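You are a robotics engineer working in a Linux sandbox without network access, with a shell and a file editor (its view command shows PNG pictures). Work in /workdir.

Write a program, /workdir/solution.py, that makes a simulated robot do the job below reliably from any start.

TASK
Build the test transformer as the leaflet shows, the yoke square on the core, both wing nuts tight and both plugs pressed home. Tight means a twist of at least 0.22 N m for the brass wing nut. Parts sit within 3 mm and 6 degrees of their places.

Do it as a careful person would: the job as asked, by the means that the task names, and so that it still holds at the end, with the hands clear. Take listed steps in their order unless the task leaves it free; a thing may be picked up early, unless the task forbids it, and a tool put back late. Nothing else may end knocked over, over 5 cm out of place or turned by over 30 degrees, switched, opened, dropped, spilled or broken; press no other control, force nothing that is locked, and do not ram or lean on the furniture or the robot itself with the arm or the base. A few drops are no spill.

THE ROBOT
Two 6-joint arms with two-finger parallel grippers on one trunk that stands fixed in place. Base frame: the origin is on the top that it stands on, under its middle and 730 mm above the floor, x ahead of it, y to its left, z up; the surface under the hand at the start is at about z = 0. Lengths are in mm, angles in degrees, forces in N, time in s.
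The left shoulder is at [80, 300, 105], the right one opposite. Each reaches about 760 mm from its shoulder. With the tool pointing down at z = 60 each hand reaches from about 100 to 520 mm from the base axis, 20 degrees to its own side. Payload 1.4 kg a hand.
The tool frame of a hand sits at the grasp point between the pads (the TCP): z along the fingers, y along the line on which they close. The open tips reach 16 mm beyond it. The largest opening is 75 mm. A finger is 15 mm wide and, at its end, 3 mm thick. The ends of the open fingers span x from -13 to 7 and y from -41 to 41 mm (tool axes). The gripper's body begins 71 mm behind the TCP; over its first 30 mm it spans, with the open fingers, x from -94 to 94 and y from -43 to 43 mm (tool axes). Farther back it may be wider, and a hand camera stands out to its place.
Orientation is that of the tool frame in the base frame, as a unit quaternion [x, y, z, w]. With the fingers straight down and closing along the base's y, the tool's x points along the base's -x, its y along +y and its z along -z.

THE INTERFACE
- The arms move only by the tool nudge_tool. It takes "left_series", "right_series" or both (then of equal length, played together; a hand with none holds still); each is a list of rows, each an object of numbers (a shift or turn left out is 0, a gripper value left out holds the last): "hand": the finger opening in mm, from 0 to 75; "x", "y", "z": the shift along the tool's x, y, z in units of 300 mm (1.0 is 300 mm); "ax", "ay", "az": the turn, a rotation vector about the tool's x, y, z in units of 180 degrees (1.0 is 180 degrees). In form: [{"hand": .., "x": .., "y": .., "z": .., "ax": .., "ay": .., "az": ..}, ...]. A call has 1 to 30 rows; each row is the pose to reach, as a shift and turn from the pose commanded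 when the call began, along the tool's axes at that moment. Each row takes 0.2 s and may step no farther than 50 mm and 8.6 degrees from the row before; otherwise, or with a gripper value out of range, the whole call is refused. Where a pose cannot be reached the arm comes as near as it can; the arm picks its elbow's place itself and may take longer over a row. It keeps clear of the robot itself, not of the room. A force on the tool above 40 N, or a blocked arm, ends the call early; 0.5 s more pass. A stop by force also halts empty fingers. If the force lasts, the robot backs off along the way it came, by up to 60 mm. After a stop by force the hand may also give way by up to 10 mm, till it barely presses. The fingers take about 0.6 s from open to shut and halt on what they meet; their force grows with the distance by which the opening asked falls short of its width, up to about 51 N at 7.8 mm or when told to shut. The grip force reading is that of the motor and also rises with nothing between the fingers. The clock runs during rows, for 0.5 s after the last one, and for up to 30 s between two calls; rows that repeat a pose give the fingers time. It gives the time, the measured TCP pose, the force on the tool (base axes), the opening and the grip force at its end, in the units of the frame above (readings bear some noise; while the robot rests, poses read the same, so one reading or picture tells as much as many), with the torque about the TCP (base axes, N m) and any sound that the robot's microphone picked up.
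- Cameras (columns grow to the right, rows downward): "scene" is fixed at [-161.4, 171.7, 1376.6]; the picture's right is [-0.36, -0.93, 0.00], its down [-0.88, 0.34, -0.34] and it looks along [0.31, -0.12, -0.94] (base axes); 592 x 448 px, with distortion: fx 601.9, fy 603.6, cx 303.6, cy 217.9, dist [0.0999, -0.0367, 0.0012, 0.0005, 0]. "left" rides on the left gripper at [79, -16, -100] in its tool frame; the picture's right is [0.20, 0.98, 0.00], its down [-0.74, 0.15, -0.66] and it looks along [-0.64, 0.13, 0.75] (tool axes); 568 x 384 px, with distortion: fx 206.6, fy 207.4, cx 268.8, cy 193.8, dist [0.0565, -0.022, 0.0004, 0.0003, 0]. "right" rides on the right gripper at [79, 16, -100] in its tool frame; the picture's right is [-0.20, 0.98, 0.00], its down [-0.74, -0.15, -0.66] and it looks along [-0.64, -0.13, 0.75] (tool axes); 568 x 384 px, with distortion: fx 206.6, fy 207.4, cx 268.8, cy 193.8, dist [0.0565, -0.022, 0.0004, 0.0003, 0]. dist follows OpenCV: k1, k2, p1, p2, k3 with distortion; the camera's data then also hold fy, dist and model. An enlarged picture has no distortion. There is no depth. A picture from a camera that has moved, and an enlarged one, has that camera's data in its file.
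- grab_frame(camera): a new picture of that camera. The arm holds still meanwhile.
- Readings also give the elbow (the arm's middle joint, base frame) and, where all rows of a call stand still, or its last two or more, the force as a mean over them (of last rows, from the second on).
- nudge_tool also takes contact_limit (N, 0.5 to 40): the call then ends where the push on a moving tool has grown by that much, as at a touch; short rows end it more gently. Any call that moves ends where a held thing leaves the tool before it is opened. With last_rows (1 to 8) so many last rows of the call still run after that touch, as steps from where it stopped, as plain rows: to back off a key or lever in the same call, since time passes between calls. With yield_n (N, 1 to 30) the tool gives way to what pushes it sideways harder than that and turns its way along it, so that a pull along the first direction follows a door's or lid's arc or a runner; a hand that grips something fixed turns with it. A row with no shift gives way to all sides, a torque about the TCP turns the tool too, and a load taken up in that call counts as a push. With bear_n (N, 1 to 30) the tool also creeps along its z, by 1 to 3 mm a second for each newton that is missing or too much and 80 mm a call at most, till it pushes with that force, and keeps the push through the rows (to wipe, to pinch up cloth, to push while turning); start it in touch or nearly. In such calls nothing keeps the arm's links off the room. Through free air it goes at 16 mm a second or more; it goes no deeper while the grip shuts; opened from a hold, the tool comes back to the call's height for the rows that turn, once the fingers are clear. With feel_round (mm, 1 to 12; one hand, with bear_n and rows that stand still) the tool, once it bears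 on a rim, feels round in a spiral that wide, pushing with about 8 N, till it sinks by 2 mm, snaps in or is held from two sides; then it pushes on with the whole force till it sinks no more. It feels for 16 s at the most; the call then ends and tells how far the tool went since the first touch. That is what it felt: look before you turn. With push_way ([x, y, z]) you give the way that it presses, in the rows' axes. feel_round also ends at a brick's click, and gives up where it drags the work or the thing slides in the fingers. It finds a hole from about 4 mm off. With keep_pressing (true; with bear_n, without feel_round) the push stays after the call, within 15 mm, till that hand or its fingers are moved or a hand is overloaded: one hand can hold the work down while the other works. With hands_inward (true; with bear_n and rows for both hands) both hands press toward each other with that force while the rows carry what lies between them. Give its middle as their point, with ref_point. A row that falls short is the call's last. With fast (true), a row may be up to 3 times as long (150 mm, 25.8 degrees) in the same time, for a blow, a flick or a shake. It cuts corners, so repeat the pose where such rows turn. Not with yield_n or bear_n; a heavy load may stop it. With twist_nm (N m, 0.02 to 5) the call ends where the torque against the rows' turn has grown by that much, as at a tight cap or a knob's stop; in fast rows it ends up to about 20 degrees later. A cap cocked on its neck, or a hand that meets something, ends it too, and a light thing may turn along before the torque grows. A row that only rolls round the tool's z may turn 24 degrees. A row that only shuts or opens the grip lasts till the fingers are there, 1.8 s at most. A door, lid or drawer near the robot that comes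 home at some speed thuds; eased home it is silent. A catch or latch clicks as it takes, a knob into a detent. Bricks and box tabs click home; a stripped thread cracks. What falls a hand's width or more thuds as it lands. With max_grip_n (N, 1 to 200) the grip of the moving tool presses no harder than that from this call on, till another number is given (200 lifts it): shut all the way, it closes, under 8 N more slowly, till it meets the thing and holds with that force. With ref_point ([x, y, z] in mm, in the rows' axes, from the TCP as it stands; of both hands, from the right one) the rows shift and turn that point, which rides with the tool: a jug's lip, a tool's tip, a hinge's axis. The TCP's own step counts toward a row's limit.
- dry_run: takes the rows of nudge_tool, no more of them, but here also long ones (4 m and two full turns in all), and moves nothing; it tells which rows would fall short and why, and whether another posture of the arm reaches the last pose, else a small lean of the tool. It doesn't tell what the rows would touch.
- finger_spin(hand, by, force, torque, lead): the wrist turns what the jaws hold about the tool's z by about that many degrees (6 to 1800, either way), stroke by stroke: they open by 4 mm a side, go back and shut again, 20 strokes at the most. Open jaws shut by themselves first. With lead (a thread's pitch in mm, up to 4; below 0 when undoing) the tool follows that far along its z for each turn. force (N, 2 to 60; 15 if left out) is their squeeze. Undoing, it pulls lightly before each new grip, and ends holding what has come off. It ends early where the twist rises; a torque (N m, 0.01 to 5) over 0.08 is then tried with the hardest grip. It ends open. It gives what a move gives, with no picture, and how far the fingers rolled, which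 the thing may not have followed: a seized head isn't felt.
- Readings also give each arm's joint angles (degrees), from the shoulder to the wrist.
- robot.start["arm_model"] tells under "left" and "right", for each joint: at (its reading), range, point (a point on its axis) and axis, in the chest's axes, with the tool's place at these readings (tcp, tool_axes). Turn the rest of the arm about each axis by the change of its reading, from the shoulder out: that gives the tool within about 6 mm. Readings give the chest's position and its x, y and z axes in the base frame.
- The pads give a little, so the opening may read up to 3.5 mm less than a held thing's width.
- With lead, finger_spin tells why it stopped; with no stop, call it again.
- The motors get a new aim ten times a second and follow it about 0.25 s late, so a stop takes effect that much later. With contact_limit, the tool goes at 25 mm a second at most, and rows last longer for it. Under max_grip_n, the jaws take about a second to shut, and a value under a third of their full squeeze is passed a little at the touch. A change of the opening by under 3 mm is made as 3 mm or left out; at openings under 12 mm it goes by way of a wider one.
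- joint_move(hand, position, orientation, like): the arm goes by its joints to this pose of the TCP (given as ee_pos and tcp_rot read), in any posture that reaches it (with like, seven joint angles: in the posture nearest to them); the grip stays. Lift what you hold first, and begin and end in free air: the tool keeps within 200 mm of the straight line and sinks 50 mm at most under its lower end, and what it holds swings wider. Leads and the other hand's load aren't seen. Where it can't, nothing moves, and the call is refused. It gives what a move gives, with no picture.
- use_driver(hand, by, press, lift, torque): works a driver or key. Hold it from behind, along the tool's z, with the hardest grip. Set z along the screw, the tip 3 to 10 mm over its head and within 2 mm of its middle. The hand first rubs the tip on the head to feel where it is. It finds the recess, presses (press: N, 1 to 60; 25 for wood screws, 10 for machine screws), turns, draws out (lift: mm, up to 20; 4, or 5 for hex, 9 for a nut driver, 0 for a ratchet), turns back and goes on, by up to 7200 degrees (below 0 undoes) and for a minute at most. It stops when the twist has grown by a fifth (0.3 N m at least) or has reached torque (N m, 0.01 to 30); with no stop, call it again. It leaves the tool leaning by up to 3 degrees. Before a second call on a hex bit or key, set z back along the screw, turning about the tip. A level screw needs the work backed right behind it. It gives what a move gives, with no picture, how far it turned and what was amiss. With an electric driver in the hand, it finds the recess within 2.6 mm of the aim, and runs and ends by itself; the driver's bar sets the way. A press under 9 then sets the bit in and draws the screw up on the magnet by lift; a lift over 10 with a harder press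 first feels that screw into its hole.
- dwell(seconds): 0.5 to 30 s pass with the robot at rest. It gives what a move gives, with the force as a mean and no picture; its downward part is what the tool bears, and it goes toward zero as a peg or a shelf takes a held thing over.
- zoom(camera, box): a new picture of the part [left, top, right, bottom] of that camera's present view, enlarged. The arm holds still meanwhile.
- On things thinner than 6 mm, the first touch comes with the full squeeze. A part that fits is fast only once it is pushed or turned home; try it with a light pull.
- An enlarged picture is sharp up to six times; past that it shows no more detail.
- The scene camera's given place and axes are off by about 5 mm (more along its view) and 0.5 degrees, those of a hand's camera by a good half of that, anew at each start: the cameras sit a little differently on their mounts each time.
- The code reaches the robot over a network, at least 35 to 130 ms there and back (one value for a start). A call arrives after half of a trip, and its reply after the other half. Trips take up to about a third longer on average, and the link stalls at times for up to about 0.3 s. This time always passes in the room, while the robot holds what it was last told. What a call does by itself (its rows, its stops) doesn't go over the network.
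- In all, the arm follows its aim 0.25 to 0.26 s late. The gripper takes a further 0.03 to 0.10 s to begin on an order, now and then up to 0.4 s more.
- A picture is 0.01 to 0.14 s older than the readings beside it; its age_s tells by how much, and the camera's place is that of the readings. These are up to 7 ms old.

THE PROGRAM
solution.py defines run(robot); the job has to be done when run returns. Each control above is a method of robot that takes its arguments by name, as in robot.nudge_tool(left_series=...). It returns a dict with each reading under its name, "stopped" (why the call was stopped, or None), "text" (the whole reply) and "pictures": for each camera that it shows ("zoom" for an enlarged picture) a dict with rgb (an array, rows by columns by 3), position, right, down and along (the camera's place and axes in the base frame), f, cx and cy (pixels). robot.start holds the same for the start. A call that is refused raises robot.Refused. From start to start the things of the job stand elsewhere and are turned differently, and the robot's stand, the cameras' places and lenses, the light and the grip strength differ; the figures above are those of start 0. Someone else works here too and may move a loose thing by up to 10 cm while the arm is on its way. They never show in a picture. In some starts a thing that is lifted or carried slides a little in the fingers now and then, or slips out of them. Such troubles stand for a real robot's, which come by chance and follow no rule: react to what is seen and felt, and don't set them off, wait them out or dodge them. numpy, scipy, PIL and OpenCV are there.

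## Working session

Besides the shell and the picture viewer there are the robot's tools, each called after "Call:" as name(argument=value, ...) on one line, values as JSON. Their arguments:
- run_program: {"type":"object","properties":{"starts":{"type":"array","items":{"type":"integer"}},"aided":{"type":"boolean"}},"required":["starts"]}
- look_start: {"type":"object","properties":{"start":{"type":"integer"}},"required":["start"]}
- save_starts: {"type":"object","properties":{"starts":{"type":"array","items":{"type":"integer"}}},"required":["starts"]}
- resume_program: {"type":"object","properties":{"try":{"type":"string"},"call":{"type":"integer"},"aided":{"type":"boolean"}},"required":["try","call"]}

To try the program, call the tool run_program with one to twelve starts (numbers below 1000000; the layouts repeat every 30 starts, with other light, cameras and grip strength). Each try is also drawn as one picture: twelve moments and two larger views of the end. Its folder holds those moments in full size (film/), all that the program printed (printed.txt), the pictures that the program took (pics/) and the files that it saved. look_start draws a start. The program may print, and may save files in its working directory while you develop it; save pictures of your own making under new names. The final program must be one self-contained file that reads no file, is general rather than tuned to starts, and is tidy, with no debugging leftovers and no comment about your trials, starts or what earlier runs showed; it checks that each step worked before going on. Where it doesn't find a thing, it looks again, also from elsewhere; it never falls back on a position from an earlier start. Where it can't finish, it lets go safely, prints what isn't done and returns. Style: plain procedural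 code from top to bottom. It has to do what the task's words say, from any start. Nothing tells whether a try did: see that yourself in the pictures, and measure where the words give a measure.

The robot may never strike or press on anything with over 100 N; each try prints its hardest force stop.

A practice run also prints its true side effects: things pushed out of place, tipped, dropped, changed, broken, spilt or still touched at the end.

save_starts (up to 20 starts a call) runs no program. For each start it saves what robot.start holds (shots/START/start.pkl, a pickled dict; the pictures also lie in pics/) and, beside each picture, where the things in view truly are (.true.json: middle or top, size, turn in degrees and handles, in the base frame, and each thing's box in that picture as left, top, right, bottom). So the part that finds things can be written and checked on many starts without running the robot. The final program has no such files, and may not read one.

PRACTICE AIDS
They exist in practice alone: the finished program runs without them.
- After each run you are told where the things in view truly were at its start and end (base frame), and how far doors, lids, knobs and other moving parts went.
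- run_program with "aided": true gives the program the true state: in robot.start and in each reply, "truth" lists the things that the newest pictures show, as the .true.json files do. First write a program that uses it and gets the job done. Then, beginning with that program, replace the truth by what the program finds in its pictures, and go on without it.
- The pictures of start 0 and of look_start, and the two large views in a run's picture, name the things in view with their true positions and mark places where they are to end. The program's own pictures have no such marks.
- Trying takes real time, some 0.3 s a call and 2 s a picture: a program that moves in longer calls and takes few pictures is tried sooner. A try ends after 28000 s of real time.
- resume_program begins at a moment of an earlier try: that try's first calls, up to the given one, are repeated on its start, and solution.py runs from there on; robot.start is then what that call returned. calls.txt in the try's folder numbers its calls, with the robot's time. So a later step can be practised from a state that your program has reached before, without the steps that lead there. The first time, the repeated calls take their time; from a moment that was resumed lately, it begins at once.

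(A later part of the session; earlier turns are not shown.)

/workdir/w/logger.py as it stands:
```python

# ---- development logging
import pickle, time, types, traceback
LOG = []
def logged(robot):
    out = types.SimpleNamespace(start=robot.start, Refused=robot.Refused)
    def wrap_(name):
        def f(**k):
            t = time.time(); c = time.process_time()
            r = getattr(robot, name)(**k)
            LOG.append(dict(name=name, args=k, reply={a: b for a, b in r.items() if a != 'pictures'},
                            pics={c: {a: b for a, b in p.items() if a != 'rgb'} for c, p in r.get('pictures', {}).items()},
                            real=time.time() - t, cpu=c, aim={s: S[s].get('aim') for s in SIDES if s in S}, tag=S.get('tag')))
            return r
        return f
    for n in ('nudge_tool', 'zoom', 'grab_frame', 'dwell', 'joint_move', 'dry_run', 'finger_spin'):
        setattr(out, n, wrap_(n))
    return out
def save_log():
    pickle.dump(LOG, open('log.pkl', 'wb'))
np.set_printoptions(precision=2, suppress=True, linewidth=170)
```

```bash
cd /workdir && wc -l src/*.py w/*.py && cat mk.sh && cat src/00_head.py src/10_shapes.py src/15_parts.py
```

```text
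    96 src/00_head.py
   123 src/10_shapes.py
    26 src/15_parts.py
   130 src/20_fit.py
   161 src/25_paint.py
   130 src/30_arm.py
   130 src/40_room.py
    84 src/50_move.py
    81 src/60_look.py
   200 src/65_find.py
   141 src/70_grips.py
   137 src/75_handle.py
    20 w/armfit.py
    32 w/armfit2.py
    46 w/base0.py
   108 w/dev.py
    22 w/e1.py
    28 w/e2.py
    49 w/e3.py
    33 w/e4.py
    29 w/fake.py
    22 w/fine.py
    12 w/fit_h.py
    16 w/fit_more.py
    44 w/fit_parts.py
    27 w/fit_stand.py
    17 w/fit_stand2.py
    17 w/fit_stand3.py
    48 w/fit_tips.py
    40 w/gather.py
    73 w/kin.py
    25 w/kin0.py
    97 w/l0.py
    11 w/lag.py
    21 w/logger.py
    30 w/paints.py
    25 w/play.py
    17 w/sheet.py
    11 w/show.py
    18 w/stiff.py
    14 w/stiff2.py
    22 w/stiff3.py
    20 w/t1.py
    43 w/t2.py
     5 w/t3.py
    13 w/t4.py
    34 w/t5.py
    23 w/t6.py
    13 w/t7.py
    28 w/t8.py
     7 w/tim.py
  2599 total
#!/bin/bash
# mk.sh [experiment.py]: builds solution.py
cd /workdir
if [ -n "$1" ]; then cat src/*.py w/logger.py "$@" > solution.py; else cat src/*.py > solution.py; fi
python3 -m pyflakes solution.py 2>/dev/null | head; python3 -c "import ast;ast.parse(open('solution.py').read())"; wc -l solution.py
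"""Builds the test transformer of the leaflet with two arms and their hand cameras.

Every part is a small solid model whose edges are fitted to enlarged pictures. The
fits also calibrate the arms, whose readings are off by degrees, and guide each part
onto its place. Lengths are in mm, angles in degrees, poses are 4 x 4 matrices.
"""
from functools import lru_cache

import cv2
import numpy as np
from scipy.spatial import ConvexHull
from scipy.spatial.transform import Rotation

cv2.setNumThreads(1)
EYE = np.eye(4)
SIDES = ("left", "right")
S = {}  # all that is known at present: readings, commands, calibration, parts


# ---------------------------------------------------------------- poses

def shift(x=0.0, y=0.0, z=0.0):
    pose = np.eye(4)
    pose[:3, 3] = x, y, z
    return pose


def turn(axis, degrees):
    i, j = {"x": (1, 2), "y": (2, 0), "z": (0, 1)}[axis]
    pose = np.eye(4)
    pose[i, i] = pose[j, j] = np.cos(np.radians(degrees))
    pose[j, i] = np.sin(np.radians(degrees))
    pose[i, j] = -pose[j, i]
    return pose


def inv(pose):
    back = np.eye(4)
    back[:3, :3] = pose[:3, :3].T
    back[:3, 3] = -pose[:3, :3].T @ pose[:3, 3]
    return back


def apply(pose, points):
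    return np.asarray(points, float) @ pose[:3, :3].T + pose[:3, 3]


def from_six(six):
    """The pose of a shift and a rotation vector."""
    pose = shift(*six[:3])
    pose[:3, :3] = cv2.Rodrigues(np.radians(np.asarray(six[3:], float)))[0]
    return pose


def to_six(pose):
    return np.r_[pose[:3, 3], np.degrees(Rotation.from_matrix(pose[:3, :3]).as_rotvec())]


def carry(pose):
    """The matrix that takes a small shift and turn from a pose's own frame into the outer one."""
    x, y, z = np.radians(pose[:3, 3])
    matrix = np.kron(np.eye(2), pose[:3, :3])
    matrix[:3, 3:] = np.array([[0, -z, y], [z, 0, -x], [-y, x, 0]]) @ pose[:3, :3]
    return matrix


def spread(*deviations):
    return np.diag(np.square(deviations, dtype=float))


def between(a, b, share):
    return a @ from_six(share * to_six(inv(a) @ b))


def apart(a, b):
    """How far two poses are from each other: (mm, degrees)."""
    six = to_six(inv(a) @ b)
    return norm(six[:3]), norm(six[3:])


def norm(v):
    return np.linalg.norm(v, axis=-1)


def unit(v):
    return v / np.maximum(norm(v), 1e-9)[..., None]


def wrap(degrees, period=360.0):
    return (degrees + period / 2) % period - period / 2


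def bearing(v):
    return np.degrees(np.arctan2(v[1], v[0]))


# ---------------------------------------------------------------- solid models

def block(x, y, z, rounded=0.0):
    """The corner points of a box with these ranges."""
    corners = np.array([(a, b, c) for a in x for b in y for c in z], float)
    if not rounded:
        return corners
    out = np.sign(corners - corners.mean(0))
    ways = unit(np.array([(a, b, 3 - a - b) for a in range(4) for b in range(4 - a)], float))
    return (corners[:, None] + rounded * out[:, None] * (ways - 1)).reshape(-1, 3)


def rod(x, y, rings, facets=16):
    """The points of an upright round body with rings of (radius, z)."""
    a = np.arange(facets) * 2 * np.pi / facets
    return np.vstack([np.c_[x + r * np.cos(a), y + r * np.sin(a), np.full(facets, z)] for r, z in rings])


def faces_of(points):
    planes = ConvexHull(points).equations
    return planes[np.unique(planes.round(4), axis=0, return_index=True)[1]]


def edges_of(points, spacing):
    """Samples of a convex body's edges: point, direction, both faces' normals, length, sharpness."""
    hull, rows = ConvexHull(points), []
    for i, corners in enumerate(hull.simplices):
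        for k, j in enumerate(hull.neighbors[i]):
            n1, n2 = hull.equations[i, :3], hull.equations[j, :3]
            if j > i and n1 @ n2 < 0.9999:
                a, b = points[corners[k - 1]], points[corners[k - 2]]
                count = int(np.ceil(norm(b - a) / spacing))
                along = a + (b - a) * ((np.arange(count) + 0.5) / count)[:, None]
                rest = np.r_[unit(b - a), n1, n2, norm(b - a) / count, n1 @ n2 < 0.6]
                rows.append(np.c_[along, np.tile(rest, (count, 1))])
    return np.vstack(rows)


def model(bodies=(), fill=(), outlines=(), hollows=(), spacing=1.0):
    """Bodies and fill are (paint, points) and hide things; bodies, outlines and hollows have edges."""
    edges = [edges_of(p, spacing) for p in (*[p for _, p in bodies], *outlines)]
    for points in hollows:
        rim = edges_of(points, spacing)
        rim[:, 6:12] = 0
        edges.append(rim[rim[:, 13] > 0])
    paints, solids = zip(*bodies, *fill)
    low, high = np.array([p.min(0) for p in solids]), np.array([p.max(0) for p in solids])
    return {"edges": np.vstack([np.zeros((0, 14)), *edges]), "paints": paints,
            "faces": [faces_of(p) for p in solids], "middles": (low + high) / 2, "halves": (high - low) / 2,
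            "corners": block(*zip(low.min(0), high.max(0)))}


def pierced(paint, x, y, z, at=(0.0,)):
    """A slab with square holes for the core's legs, as the arguments of model()."""
    h = 13.6
    cuts = [-y] + [c + s for c in at for s in (-h, h)] + [y]
    fill = [block((-x, -h), (-y, y), z), block((h, x), (-y, y), z)]
    fill += [block((-x, x), cuts[i:i + 2], z) for i in range(0, len(cuts), 2)]
    return {"fill": [(paint, p) for p in fill], "outlines": [block((-x, x), (-y, y), z)],
            "hollows": [block((-h, h), (c - h, c + h), z) for c in at]}


def stand_model():
    bodies = [("slate", block((-60, 60), (-105, 105), (14, 28.4), 3.6)), ("dark", block((-13, 13), (-29, 29), (28, 54)))]
    for s, paint in ((1, "red"), (-1, "blue")):
        bodies += [("dark", block((-13, 13), (s * 29, s * 55), (28, 120))),
                   ("any", rod(0, s * 90, [(6, 28), (6, 145.7)], 6)),
                   ("any", rod(0, s * 90, [(3, 145.7), (3, 167.2), (2.2, 168)])),
                   (paint, block((-54, -42), (s * 27, s * 57), (27, 28.5)))]
        bodies += [("dark", block((t * 13.3, t * 23.8), (s * 18.2, s * 65.7), (28.3, 53.8))) for t in (1, -1)]
    return model(bodies, spacing=1.5)


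def coil_model(paint):
    top, bottom = pierced(paint, 28, 28, (47.5, 50)), pierced(paint, 28, 28, (0, 2.5))
    winding = [("copper", block((-25, 25), (-25, 25), (2.5, 44), 3))]
    sockets = [rod(-36.1, y, [(r, 49), (r, 50)], 24) for y in (-9.5, 9.5) for r in (2.3, 3.6)]
    return model([(paint, block((-44, -25), (-18.8, 18.8), (31, 50)))], top["fill"] + bottom["fill"] + winding,
                 top["outlines"] + bottom["outlines"], top["hollows"] + sockets)


def nut_model():
    wing = [(6.5, 1.25), (16.5, 7.9), (17, 9.3), (17, 17.6), (16.3, 19.2), (15.2, 19.9), (10.9, 19.9), (9.9, 19.3), (6.5, 12.1)]
    wings = [np.array([(x, s * y, z) for x in (-1.5, 1.5) for y, z in wing]) for s in (1, -1)]
    return model([("brass", p) for p in (rod(0, 0, [(7.5, 0), (7.5, 11)], 32), *wings)],
                 hollows=[rod(0, 0, [(3.36, 0), (3.36, 11)], 24)], spacing=0.7)


def plug_model(paint, height, extras=()):
    pins = [("brass", rod(0, y, [(1.88, 0), (1.88, -14), (1.1, -15)])) for y in (-9.5, 9.5)]
    return model([(paint, block((-6.5, 6.5), (-16, 16), (0, height), 2)), *pins, *extras], spacing=0.8)


BULB = rod(0, 0, [(5.9 * np.cos(a), 28.45 + 5.9 * np.sin(a)) for a in np.radians(range(-50, 76, 25))])
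SHAPES = {
    "stand": stand_model(),
    "spacer": model(**pierced("tan", 24, 24, (0, 8))),
    "red coil": coil_model("red"),
    "blue coil": coil_model("blue"),
    "plate": model(**pierced("brown", 24, 68, (0, 6), (-42, 42))),
    "yoke": model([("dark", block((-13, 13), (-55, 55), (0, 26)))]),
    "bar": model([("steel", block((-11, 11), (-102, 102), (0, 8)))],
                 hollows=[rod(0, y, [(3.7, 7), (3.7, 8)], 24) for y in (-90, 90)]),
    "nut": nut_model(),
    "bridging plug": plug_model("dark", 26),
    "lamp plug": plug_model("yellow", 18, [("any", rod(0, 0, [(5, 18), (5, 22.45)])), ("any", BULB)]),
    "holder": model([("tan", block((-15, 15), (-65, 65), (0, 16)))],
                    hollows=[rod(0, y, [(2.7, 15), (2.7, 16)]) for y in (-49.5, -30.5, 30.5, 49.5)]),
    "plate rack": model([("tan", block((-30, 30), (s * 59.4, s * 67), (0, 11.8))) for s in (1, -1)]),
    "bar rack": model([("tan", block((-24.6, 24.6), (s * 56.2, s * 63.6), (0, 11.8))) for s in (1, -1)]),
}


def tips_model(opening):
    """The outlines of the fingertips."""
    points = np.array([(5.1, 0, 14.8), (6.2, 0, 13.7), (-5.4, 0, 14.8), (5.1, 1.5, 14.8), (6.2, 2.55, 13.7), (-5.4, 1.5, 14.8),
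                       (6.05, -0.1, -6), (-23.1, -0.1, -6), (6.05, 6.2, -6), (-23.1, 3, -6)])
    tips = model([("dark", (points + (0, opening / 2, 0)) * (1, s, 1)) for s in (1, -1)], spacing=0.4)
    tips["edges"] = tips["edges"][tips["edges"][:, 2] > -5.5]
    tips["edges"][:, 13] = 0
    return tips


# ---------------------------------------------------------------- the parts and how they may lie

MAT = 10.0
ROUND, HALF, QUARTER = range(0, 360, 15), range(0, 180, 12), range(0, 90, 15)
ON_SIDE = [turn("y", 90), turn("x", 90), turn("x", -90), turn("x", 180)]


def resting(shape, attitude=EYE, raised=0.0):
    """The pose in which a model lies on the mat in this attitude."""
    return shift(0, 0, MAT + raised - apply(attitude, shape["edges"][:, :3])[:, 2].min()) @ attitude


def rests(kind):
    """How a part may lie, the usual ways first: (pose, the turns about the vertical that differ)."""
    shape = SHAPES[kind]
    if kind in ("plate", "bar"):
        return [(resting(shape, raised=12), HALF), (resting(shape), HALF)]
    if kind.endswith("coil"):
        return [(resting(shape, attitude), ROUND) for attitude in (EYE, *ON_SIDE)]
    if kind.endswith("plug"):
        return [(resting(shape, turn("y", 90)), ROUND), (resting(shape, raised=1), HALF), (resting(shape, turn("x", 90)), ROUND)]
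    if kind == "nut":
        return [(resting(shape), HALF)] + [(resting(shape, turn("y", 90) @ turn("z", a)), ROUND) for a in (19.5, -19.5)]
    return [(resting(shape), QUARTER if kind == "spacer" else HALF)]
```

```bash
cd /workdir && cat src/20_fit.py src/25_paint.py
```

```text
# ---------------------------------------------------------------- fitting models to pictures

def to_pixels(picture, points):
    """Where points of the camera's frame show in an enlarged picture."""
    return points[..., :2] / np.maximum(points[..., 2:], 1.0) * picture["f"] + picture["middle"]


def in_picture(picture, pixels, rim=3):
    height, width = picture["image"].shape[:2]
    return (pixels > rim).all(-1) & (pixels < (width - 1 - rim, height - 1 - rim)).all(-1)


def sample(image, pixels):
    flat = pixels.reshape(len(pixels), -1, 2).astype(np.float32)
    values = cv2.remap(image, flat, None, cv2.INTER_LINEAR, borderMode=cv2.BORDER_REPLICATE)
    return values.reshape(pixels.shape[:-1] + image.shape[2:])


def cast(points, shape, pose, growth=0.0):
    """Follows the rays to points of the camera's frame: the share of the way to the first solid, and which."""
    shares, hits = np.full(len(points), np.inf), np.full(len(points), -1)
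    rays, eye = unit(points), inv(pose)[:3, 3]
    for k, (centre, radius) in enumerate(zip(apply(pose, shape["middles"]), norm(shape["halves"] + growth))):
        near = np.flatnonzero(centre @ centre - (rays @ centre) ** 2 < radius ** 2)
        if len(near):
            faces = shape["faces"][k]
            slope = points[near] @ (pose[:3, :3] @ faces[:, :3].T)
            cross = (growth - faces[:, :3] @ eye - faces[:, 3]) / np.where(np.abs(slope) < 1e-9, 1e-9, slope)
            enter = np.where(slope < 0, cross, 0).max(1)
            first = enter < np.minimum(np.where(slope >= 0, cross, np.inf).min(1), shares[near])
            shares[near[first]], hits[near[first]] = enter[first], k
    return shares, hits


def hidden(points, screens):
    """Which points of the camera's frame lie behind one of the screens: (model, pose, growth)."""
    behind = np.zeros(len(points), bool)
    for shape, pose, growth in screens:
        behind |= cast(points, shape, pose, growth)[0] < 1
    return behind


def seen_edges(shape, pose, picture, screens, gap=5.0, most=500):
    """The samples of a model's edges that show in the picture, about gap pixels apart."""
    edges = shape["edges"]
    sight = inv(pose)[:3, 3] - edges[:, :3]
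    front1, front2 = (sight * edges[:, 6:9]).sum(1) >= 0, (sight * edges[:, 9:12]).sum(1) >= 0
    edges = edges[np.where(edges[:, 13] > 0, front1 | front2, front1 != front2)]
    points = apply(pose, edges[:, :3])
    pixels = to_pixels(picture, points)
    length = norm(to_pixels(picture, points + edges[:, 3:6] @ pose[:3, :3].T) - pixels) * edges[:, 12]
    length *= in_picture(picture, pixels) & (points[:, 2] > 10)
    steps = np.floor(np.cumsum(length) / max(gap, length.sum() / (1.5 * most)))
    keep = np.flatnonzero(np.diff(steps, prepend=0) > 0)
    return edges[keep[~hidden(points[keep], [(shape, pose, -0.12), *screens])]]


def project_edges(edges, pose, picture):
    """The samples' pixels and the normals of the edges there."""
    points = apply(pose, edges[:, :3])
    pixels = to_pixels(picture, points)
    way = unit(to_pixels(picture, points + 0.1 * edges[:, 3:6] @ pose[:3, :3].T) - pixels)
    return pixels, way[:, ::-1] * (-1, 1)


def find_steps(picture, pixels, normals, reach):
    """The three clearest steps in colour across each sample: their offsets and their weights."""
    offsets = np.arange(-reach - 2, reach + 3, dtype=float)
    line = pixels[:, None] + offsets[:, None] * normals[:, None]
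    sideways = normals[:, None, ::-1] * (-1.5, 1.5)
    profile = sum(sample(picture["image"], line + k * sideways) for k in (-1, 0, 1)) / 3
    step = norm(profile[:, 2:] - profile[:, :-2]) / 2
    a, b, c = step[:, :-2], step[:, 1:-1], step[:, 2:]
    peak = np.where((b >= a) & (b > c) & (b > picture["grain"]), b, 0)
    place = offsets[2:-2] + 0.5 * (a - c) / np.minimum(a - 2 * b + c, -1e-6)
    best = np.argsort(-peak, axis=1)[:, :3]
    peak, place = np.take_along_axis(peak, best, 1), np.take_along_axis(place, best, 1)
    return np.where(peak > 0, place, 1e3), peak / (peak + 3 * picture["grain"]) * np.sqrt(peak / (peak[:, :1] + 1e-6))


def edge_jacobian(edges, pose, picture, normals):
    """How the samples move across their edges as the model shifts and turns in its own frame."""
    points = apply(pose, edges[:, :3])
    slope = np.c_[normals, -(normals * points[:, :2]).sum(1) / points[:, 2]] * (picture["f"] / points[:, 2:])
    slope = slope @ pose[:3, :3]
    return np.c_[slope, np.radians(np.cross(edges[:, :3], slope))]


def refine(shape, pose, pictures, screens, doubt, reaches=(8, 5, 3, 2), prior=None):
    """Fits the pose of a model in the camera's frame; doubt is the covariance of the prior pose.

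    Gives the pose, the share of the visible edges that were met, their number, and what the
    pictures tell about the pose as an information matrix.
    """
    prior, stiffness = pose if prior is None else prior, np.linalg.inv(doubt)
    fit = {"pose": pose, "met": 0.0, "count": 0, "information": np.zeros((6, 6))}
    for reach in reaches:
        views = []
        for picture in pictures:
            edges = seen_edges(shape, pose, picture, screens)
            if len(edges) > 5:
                pixels, normals = project_edges(edges, pose, picture)
                views.append((picture, edges, pixels, normals, *find_steps(picture, pixels, normals, reach)))
        if not views:
            break
        for width in (0.6 * reach, 0.45 * reach, 0.35 * reach, 0.3 * reach):
            rows, misses, weights = [], [], []
            for picture, edges, pixels, normals, place, clear in views:
                miss = place - ((to_pixels(picture, apply(pose, edges[:, :3])) - pixels) * normals).sum(1)[:, None]
                weight = clear / (1 + (miss / width) ** 2) ** 2
                best = np.arange(len(edges)), weight.argmax(1)
                rows.append(edge_jacobian(edges, pose, picture, normals))
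                misses.append(miss[best])
                weights.append(weight[best])
            rows, misses, weights = np.vstack(rows), np.concatenate(misses), np.concatenate(weights)
            information = rows.T @ (rows * weights[:, None]) / max(width, 1.0) ** 2 / 2
            pull = rows.T @ (weights * misses) / max(width, 1.0) ** 2 / 2 + stiffness @ to_six(inv(pose) @ prior)
            pose = pose @ from_six(np.linalg.solve(information + stiffness, pull))
        fit = {"pose": pose, "met": np.mean(np.abs(misses) < 1.0), "count": len(misses), "information": information}
    return fit


def prepare(shot, mat):
    """An enlarged picture, made ready for fitting."""
    image = cv2.GaussianBlur(shot["rgb"].astype(np.float32), (0, 0), 0.8)
    grain = np.median(norm(image[::4, 2::4] - image[::4, :-2:4][:, :image[:, 2::4].shape[1]])) / 2
    return {"image": image, "f": shot["f"], "middle": np.array([shot["cx"], shot["cy"]]), "grain": 1.2 + 1.5 * grain,
            "mat": mat}


# ---------------------------------------------------------------- finding things by their paints

# The ranges of log(red / green), log(blue / green) and log(brightness), each against the mat's.
PAINTS = {"red": ((0.6, 9), (-0.35, 0.1), (-9, 9)), "blue": ((-0.5, 0.25), (0.2, 0.9), (-9, 9)),
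          "brass": ((0.2, 0.65), (-9, -0.22), (-9, 9)), "brown": ((0.38, 0.7), (-0.38, -0.13), (-0.7, 0.2)),
          "dark": ((0.18, 0.33), (-0.18, 0.02), (-9, -0.15)), "tan": ((0.3, 0.52), (-0.58, -0.25), (-0.7, 0.5)),
          "yellow": ((0.22, 0.5), (-9, -0.6), (-0.4, 0.6)), "steel": ((0.15, 0.33), (-0.2, -0.05), (0.05, 9)),
          "slate": ((-0.03, 0.12), (0.07, 0.14), (-0.5, 0.3))}


def tints(image):
    logs = np.log(image[::2, ::2].astype(np.float32) + 6)
    return np.dstack([logs[..., 0] - logs[..., 1], logs[..., 2] - logs[..., 1], logs.max(-1)])


def mat_tint(tint, guess=(-0.27, 0.14, 5.1), within=(0.17, 0.15, 0.8)):
    """The mat's colour in a picture: that of the pixels which are near the guess."""
    mat = (np.abs(tint - guess) < within).all(-1)
    return np.median(tint[mat], axis=0) if mat.mean() > 0.03 else np.array(guess)


def paint_map(picture, paint):
    """How much each pixel of a picture, at half its size, looks like a paint."""
    if "tints" not in picture:
        tint = tints(picture["image"])
        picture["tints"] = tint - mat_tint(tint, picture["mat"], (0.09, 0.05, 0.6))
    if paint not in picture:
        low, high = np.array(PAINTS[paint]).T
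        beyond = np.maximum(np.maximum(low - picture["tints"], picture["tints"] - high), 0) / (0.045, 0.045, 0.15)
        deep_shade = np.clip(-0.6 - picture["tints"][..., 2], 0, 0.6) * (paint == "dark")
        picture[paint] = np.maximum(np.exp(-0.5 * (beyond ** 2).sum(-1)), deep_shade)
    return picture[paint]


def depth_map(picture, screens):
    """How far the nearest of the screens is from the camera, at a quarter of the picture's size."""
    height, width = picture["image"].shape[:2]
    pixels = np.stack(np.meshgrid(np.arange(0, width, 4), np.arange(0, height, 4)), -1)
    rays = np.c_[((pixels - picture["middle"]) / picture["f"]).reshape(-1, 2), np.ones(pixels.size // 2)]
    depths = [cast(rays, shape, pose, growth + 0.5)[0] for shape, pose, growth in screens]
    return np.min([np.full(len(rays), np.inf), *depths], axis=0).reshape(pixels.shape[:2])


def look_up(values, pixels, step):
    cells = np.clip(np.rint(pixels / step).astype(int), 0, np.array(values.shape[1::-1]) - 1)
    return values[cells[..., 1], cells[..., 0]]


def swatch(shape, pose, across=20):
    """Points that show on a model at this pose, with their paints, and points just around it, with none."""
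    growth = 2 + 0.04 * np.ptp(shape["corners"], axis=0).min()
    corners = apply(pose, shape["corners"] + growth * np.sign(shape["corners"] - shape["corners"].mean(0)))
    middle, size, angle = cv2.minAreaRect((corners[:, :2] / np.maximum(corners[:, 2:], 20)).astype(np.float32))
    step = np.sqrt(size[0] * size[1]) / across
    grid = np.stack(np.meshgrid(*[np.arange(step / 2, s, step) - s / 2 for s in size]), -1).reshape(-1, 2)
    rays = np.c_[grid @ turn("z", -angle)[:2, :2] + middle, np.ones(len(grid))]
    shares, solids = cast(rays, shape, pose)
    shares[solids < 0] = cast(rays[solids < 0], shape, pose, growth)[0]
    hit = np.isfinite(shares)
    return apply(inv(pose), rays[hit] * shares[hit, None]), np.array([*shape["paints"], ""])[solids[hit]]


def likeness(shape, poses, picture, depths, across=20):
    """For like poses of a model: how well its paints show in the picture, and how much of it is in view."""
    points, paints = swatch(shape, poses[0], across)
    points = points @ poses[:, :3, :3].transpose(0, 2, 1) + poses[:, None, :3, 3]
    pixels = to_pixels(picture, points)
    inside, nearest = in_picture(picture, pixels, 0), look_up(depths, pixels, 4)
    seen, total, weight = inside & (nearest > points[..., 2] - 2), 0.0, 1e-9
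    for paint in PAINTS.keys() & set(paints):
        own = paints == paint
        share = seen[:, own] / np.sqrt(own.sum())
        total = total + (share * look_up(paint_map(picture, paint), pixels[:, own], 2)).sum(1)
        weight = weight + share.sum(1) + 0.05 * np.sqrt(own.sum())
    rim = paints == ""
    free = (inside & np.isinf(nearest))[:, rim]
    spill = (free * look_up(paint_map(picture, shape["paints"][0]), pixels[:, rim], 2)).sum(1) / (free.sum(1) + 2)
    return total / weight - 0.6 * spill, seen[:, ~rim].mean(1)


def scatter(pose, sixes):
    poses = np.tile(EYE, (len(sixes), 1, 1))
    poses[:, :3, :3], poses[:, :3, 3] = Rotation.from_rotvec(np.radians(sixes[:, 3:])).as_matrix(), sixes[:, :3]
    return pose @ poses


def align_paints(shape, pose, picture, depths, doubt):
    """The pose, within the doubt, at which a model's paints show best."""
    random, stiffness = np.random.default_rng(1), np.linalg.inv(doubt)
    mean, width = np.zeros(6), 1.5 * doubt
    for _ in range(6):
        sixes = np.vstack([mean, random.multivariate_normal(mean, width, 300, method="eigh")])
        score = likeness(shape, scatter(pose, sixes), picture, depths, 28)[0]
        best = sixes[np.argsort(0.004 * ((sixes @ stiffness) * sixes).sum(1) - score)[:25]]
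        mean, width = best.mean(0), 0.8 * np.cov(best.T) + 0.2 * width
    return pose @ from_six(mean)


def judge(fit, shape, picture, depths):
    """Adds to a fit how much of the model is in view, and its worth from 0 to 1."""
    like, seen = likeness(shape, fit["pose"][None], picture, depths, 28)
    return dict(fit, seen=seen[0], like=like[0], worth=fit["met"] * np.clip(like[0] + 0.35, 0, 1) * min(1, fit["count"] / 30))


def match(shape, pose, picture, screens, doubt, good=0.75, depths=None):
    """Fits a model that is near this pose: by its edges, and unless that is good, by its paints first."""
    depths = depth_map(picture, screens) if depths is None else depths
    random, fits = np.random.default_rng(2), []
    for attempt in range(7):
        if attempt == 1:
            aligned = align_paints(shape, pose, picture, depths, doubt)
        first = pose if attempt == 0 else aligned
        if attempt > 1:
            first = first @ from_six(0.35 * random.multivariate_normal(np.zeros(6), doubt, method="eigh"))
        reaches = (8, 5, 3, 2) if attempt == 1 else (16, 11, 8, 5, 3, 2)
        fits.append(judge(refine(shape, first, [picture], screens, doubt, reaches, pose), shape, picture, depths))
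        if fits[-1]["worth"] > good + 0.1 - 0.03 * attempt:
            break
    return max(fits, key=lambda fit: fit["worth"])


def blobs(picture, paint, size, camera, height, depths, area):
    """The places at this height, inside the area, where unexplained patches of a paint and of that size show."""
    rows, columns = depths.shape
    pixels = np.stack(np.meshgrid(np.arange(columns), np.arange(rows)), -1) * 4.0
    rays = np.dstack([(pixels - picture["middle"]) / picture["f"], np.ones(depths.shape)]) @ camera[:3, :3].T
    far = (height - camera[2, 3]) / np.minimum(rays[..., 2], -0.05)
    places = camera[:3, 3] + rays * far[..., None]
    inside = ((places[..., :2] > area[0]) & (places[..., :2] < area[1])).all(-1) & np.isinf(depths)
    if not inside.any():
        return []
    patch = cv2.resize(paint_map(picture, paint), (columns, rows), interpolation=cv2.INTER_AREA) * inside
    sigma = 0.3 * size * picture["f"] / np.median(far[inside]) / 4
    strength = cv2.GaussianBlur(patch, (0, 0), sigma) - 0.6 * cv2.GaussianBlur(patch, (0, 0), 2.5 * sigma)
    peaks = (strength == cv2.dilate(strength, np.ones((2 * int(sigma) + 3,) * 2))) & (strength > 0.1)
    return places[peaks][np.argsort(-strength[peaks])][:5]


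def planar_doubt(shape, pose, *deviations):
    """A doubt along the base's axes about a model's middle, in the model's own frame."""
    lever = carry(inv(pose) @ shift(*apply(pose, shape["corners"].mean(0))))
    return lever @ spread(*deviations) @ lever.T


def guesses(shape, ways, picture, camera, depths, area):
    """Where a model may lie in a picture, going by its paints: (score, pose, how far off it may be)."""
    middle, extent, back = shape["corners"].mean(0), np.ptp(shape["corners"], axis=0), inv(camera)
    size = 0.8 * np.sqrt(np.prod(np.sort(extent)[1:]))
    for place in blobs(picture, shape["paints"][0], size, camera, apply(ways[0][0], middle)[2] + 4, depths, area):
        for rest, turns in ways:
            rest = shift(*-apply(rest, middle)[:2]) @ rest
            steps = np.maximum(np.abs(rest[:2, :3]) @ extent, 30) * 0.09
            grid = np.array([(0, 0)] + [(i, j) for i in range(-3, 4) for j in range(-3, 4)]) * steps
            for angle in turns:
                poses = scatter(shift(*place[:2]) @ turn("z", angle), np.c_[grid, np.zeros((len(grid), 4))]) @ rest
                like, seen = likeness(shape, back @ poses, picture, depths, 15)
                corners = shape["corners"] @ poses[:, :2, :3].transpose(0, 2, 1) + poses[:, None, :2, 3]
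                score = like * np.minimum(seen + 0.15, 1) * ((corners > area[0]) & (corners < area[1])).all((1, 2))
                yield score.max(), poses[score.argmax()], steps.mean()
```

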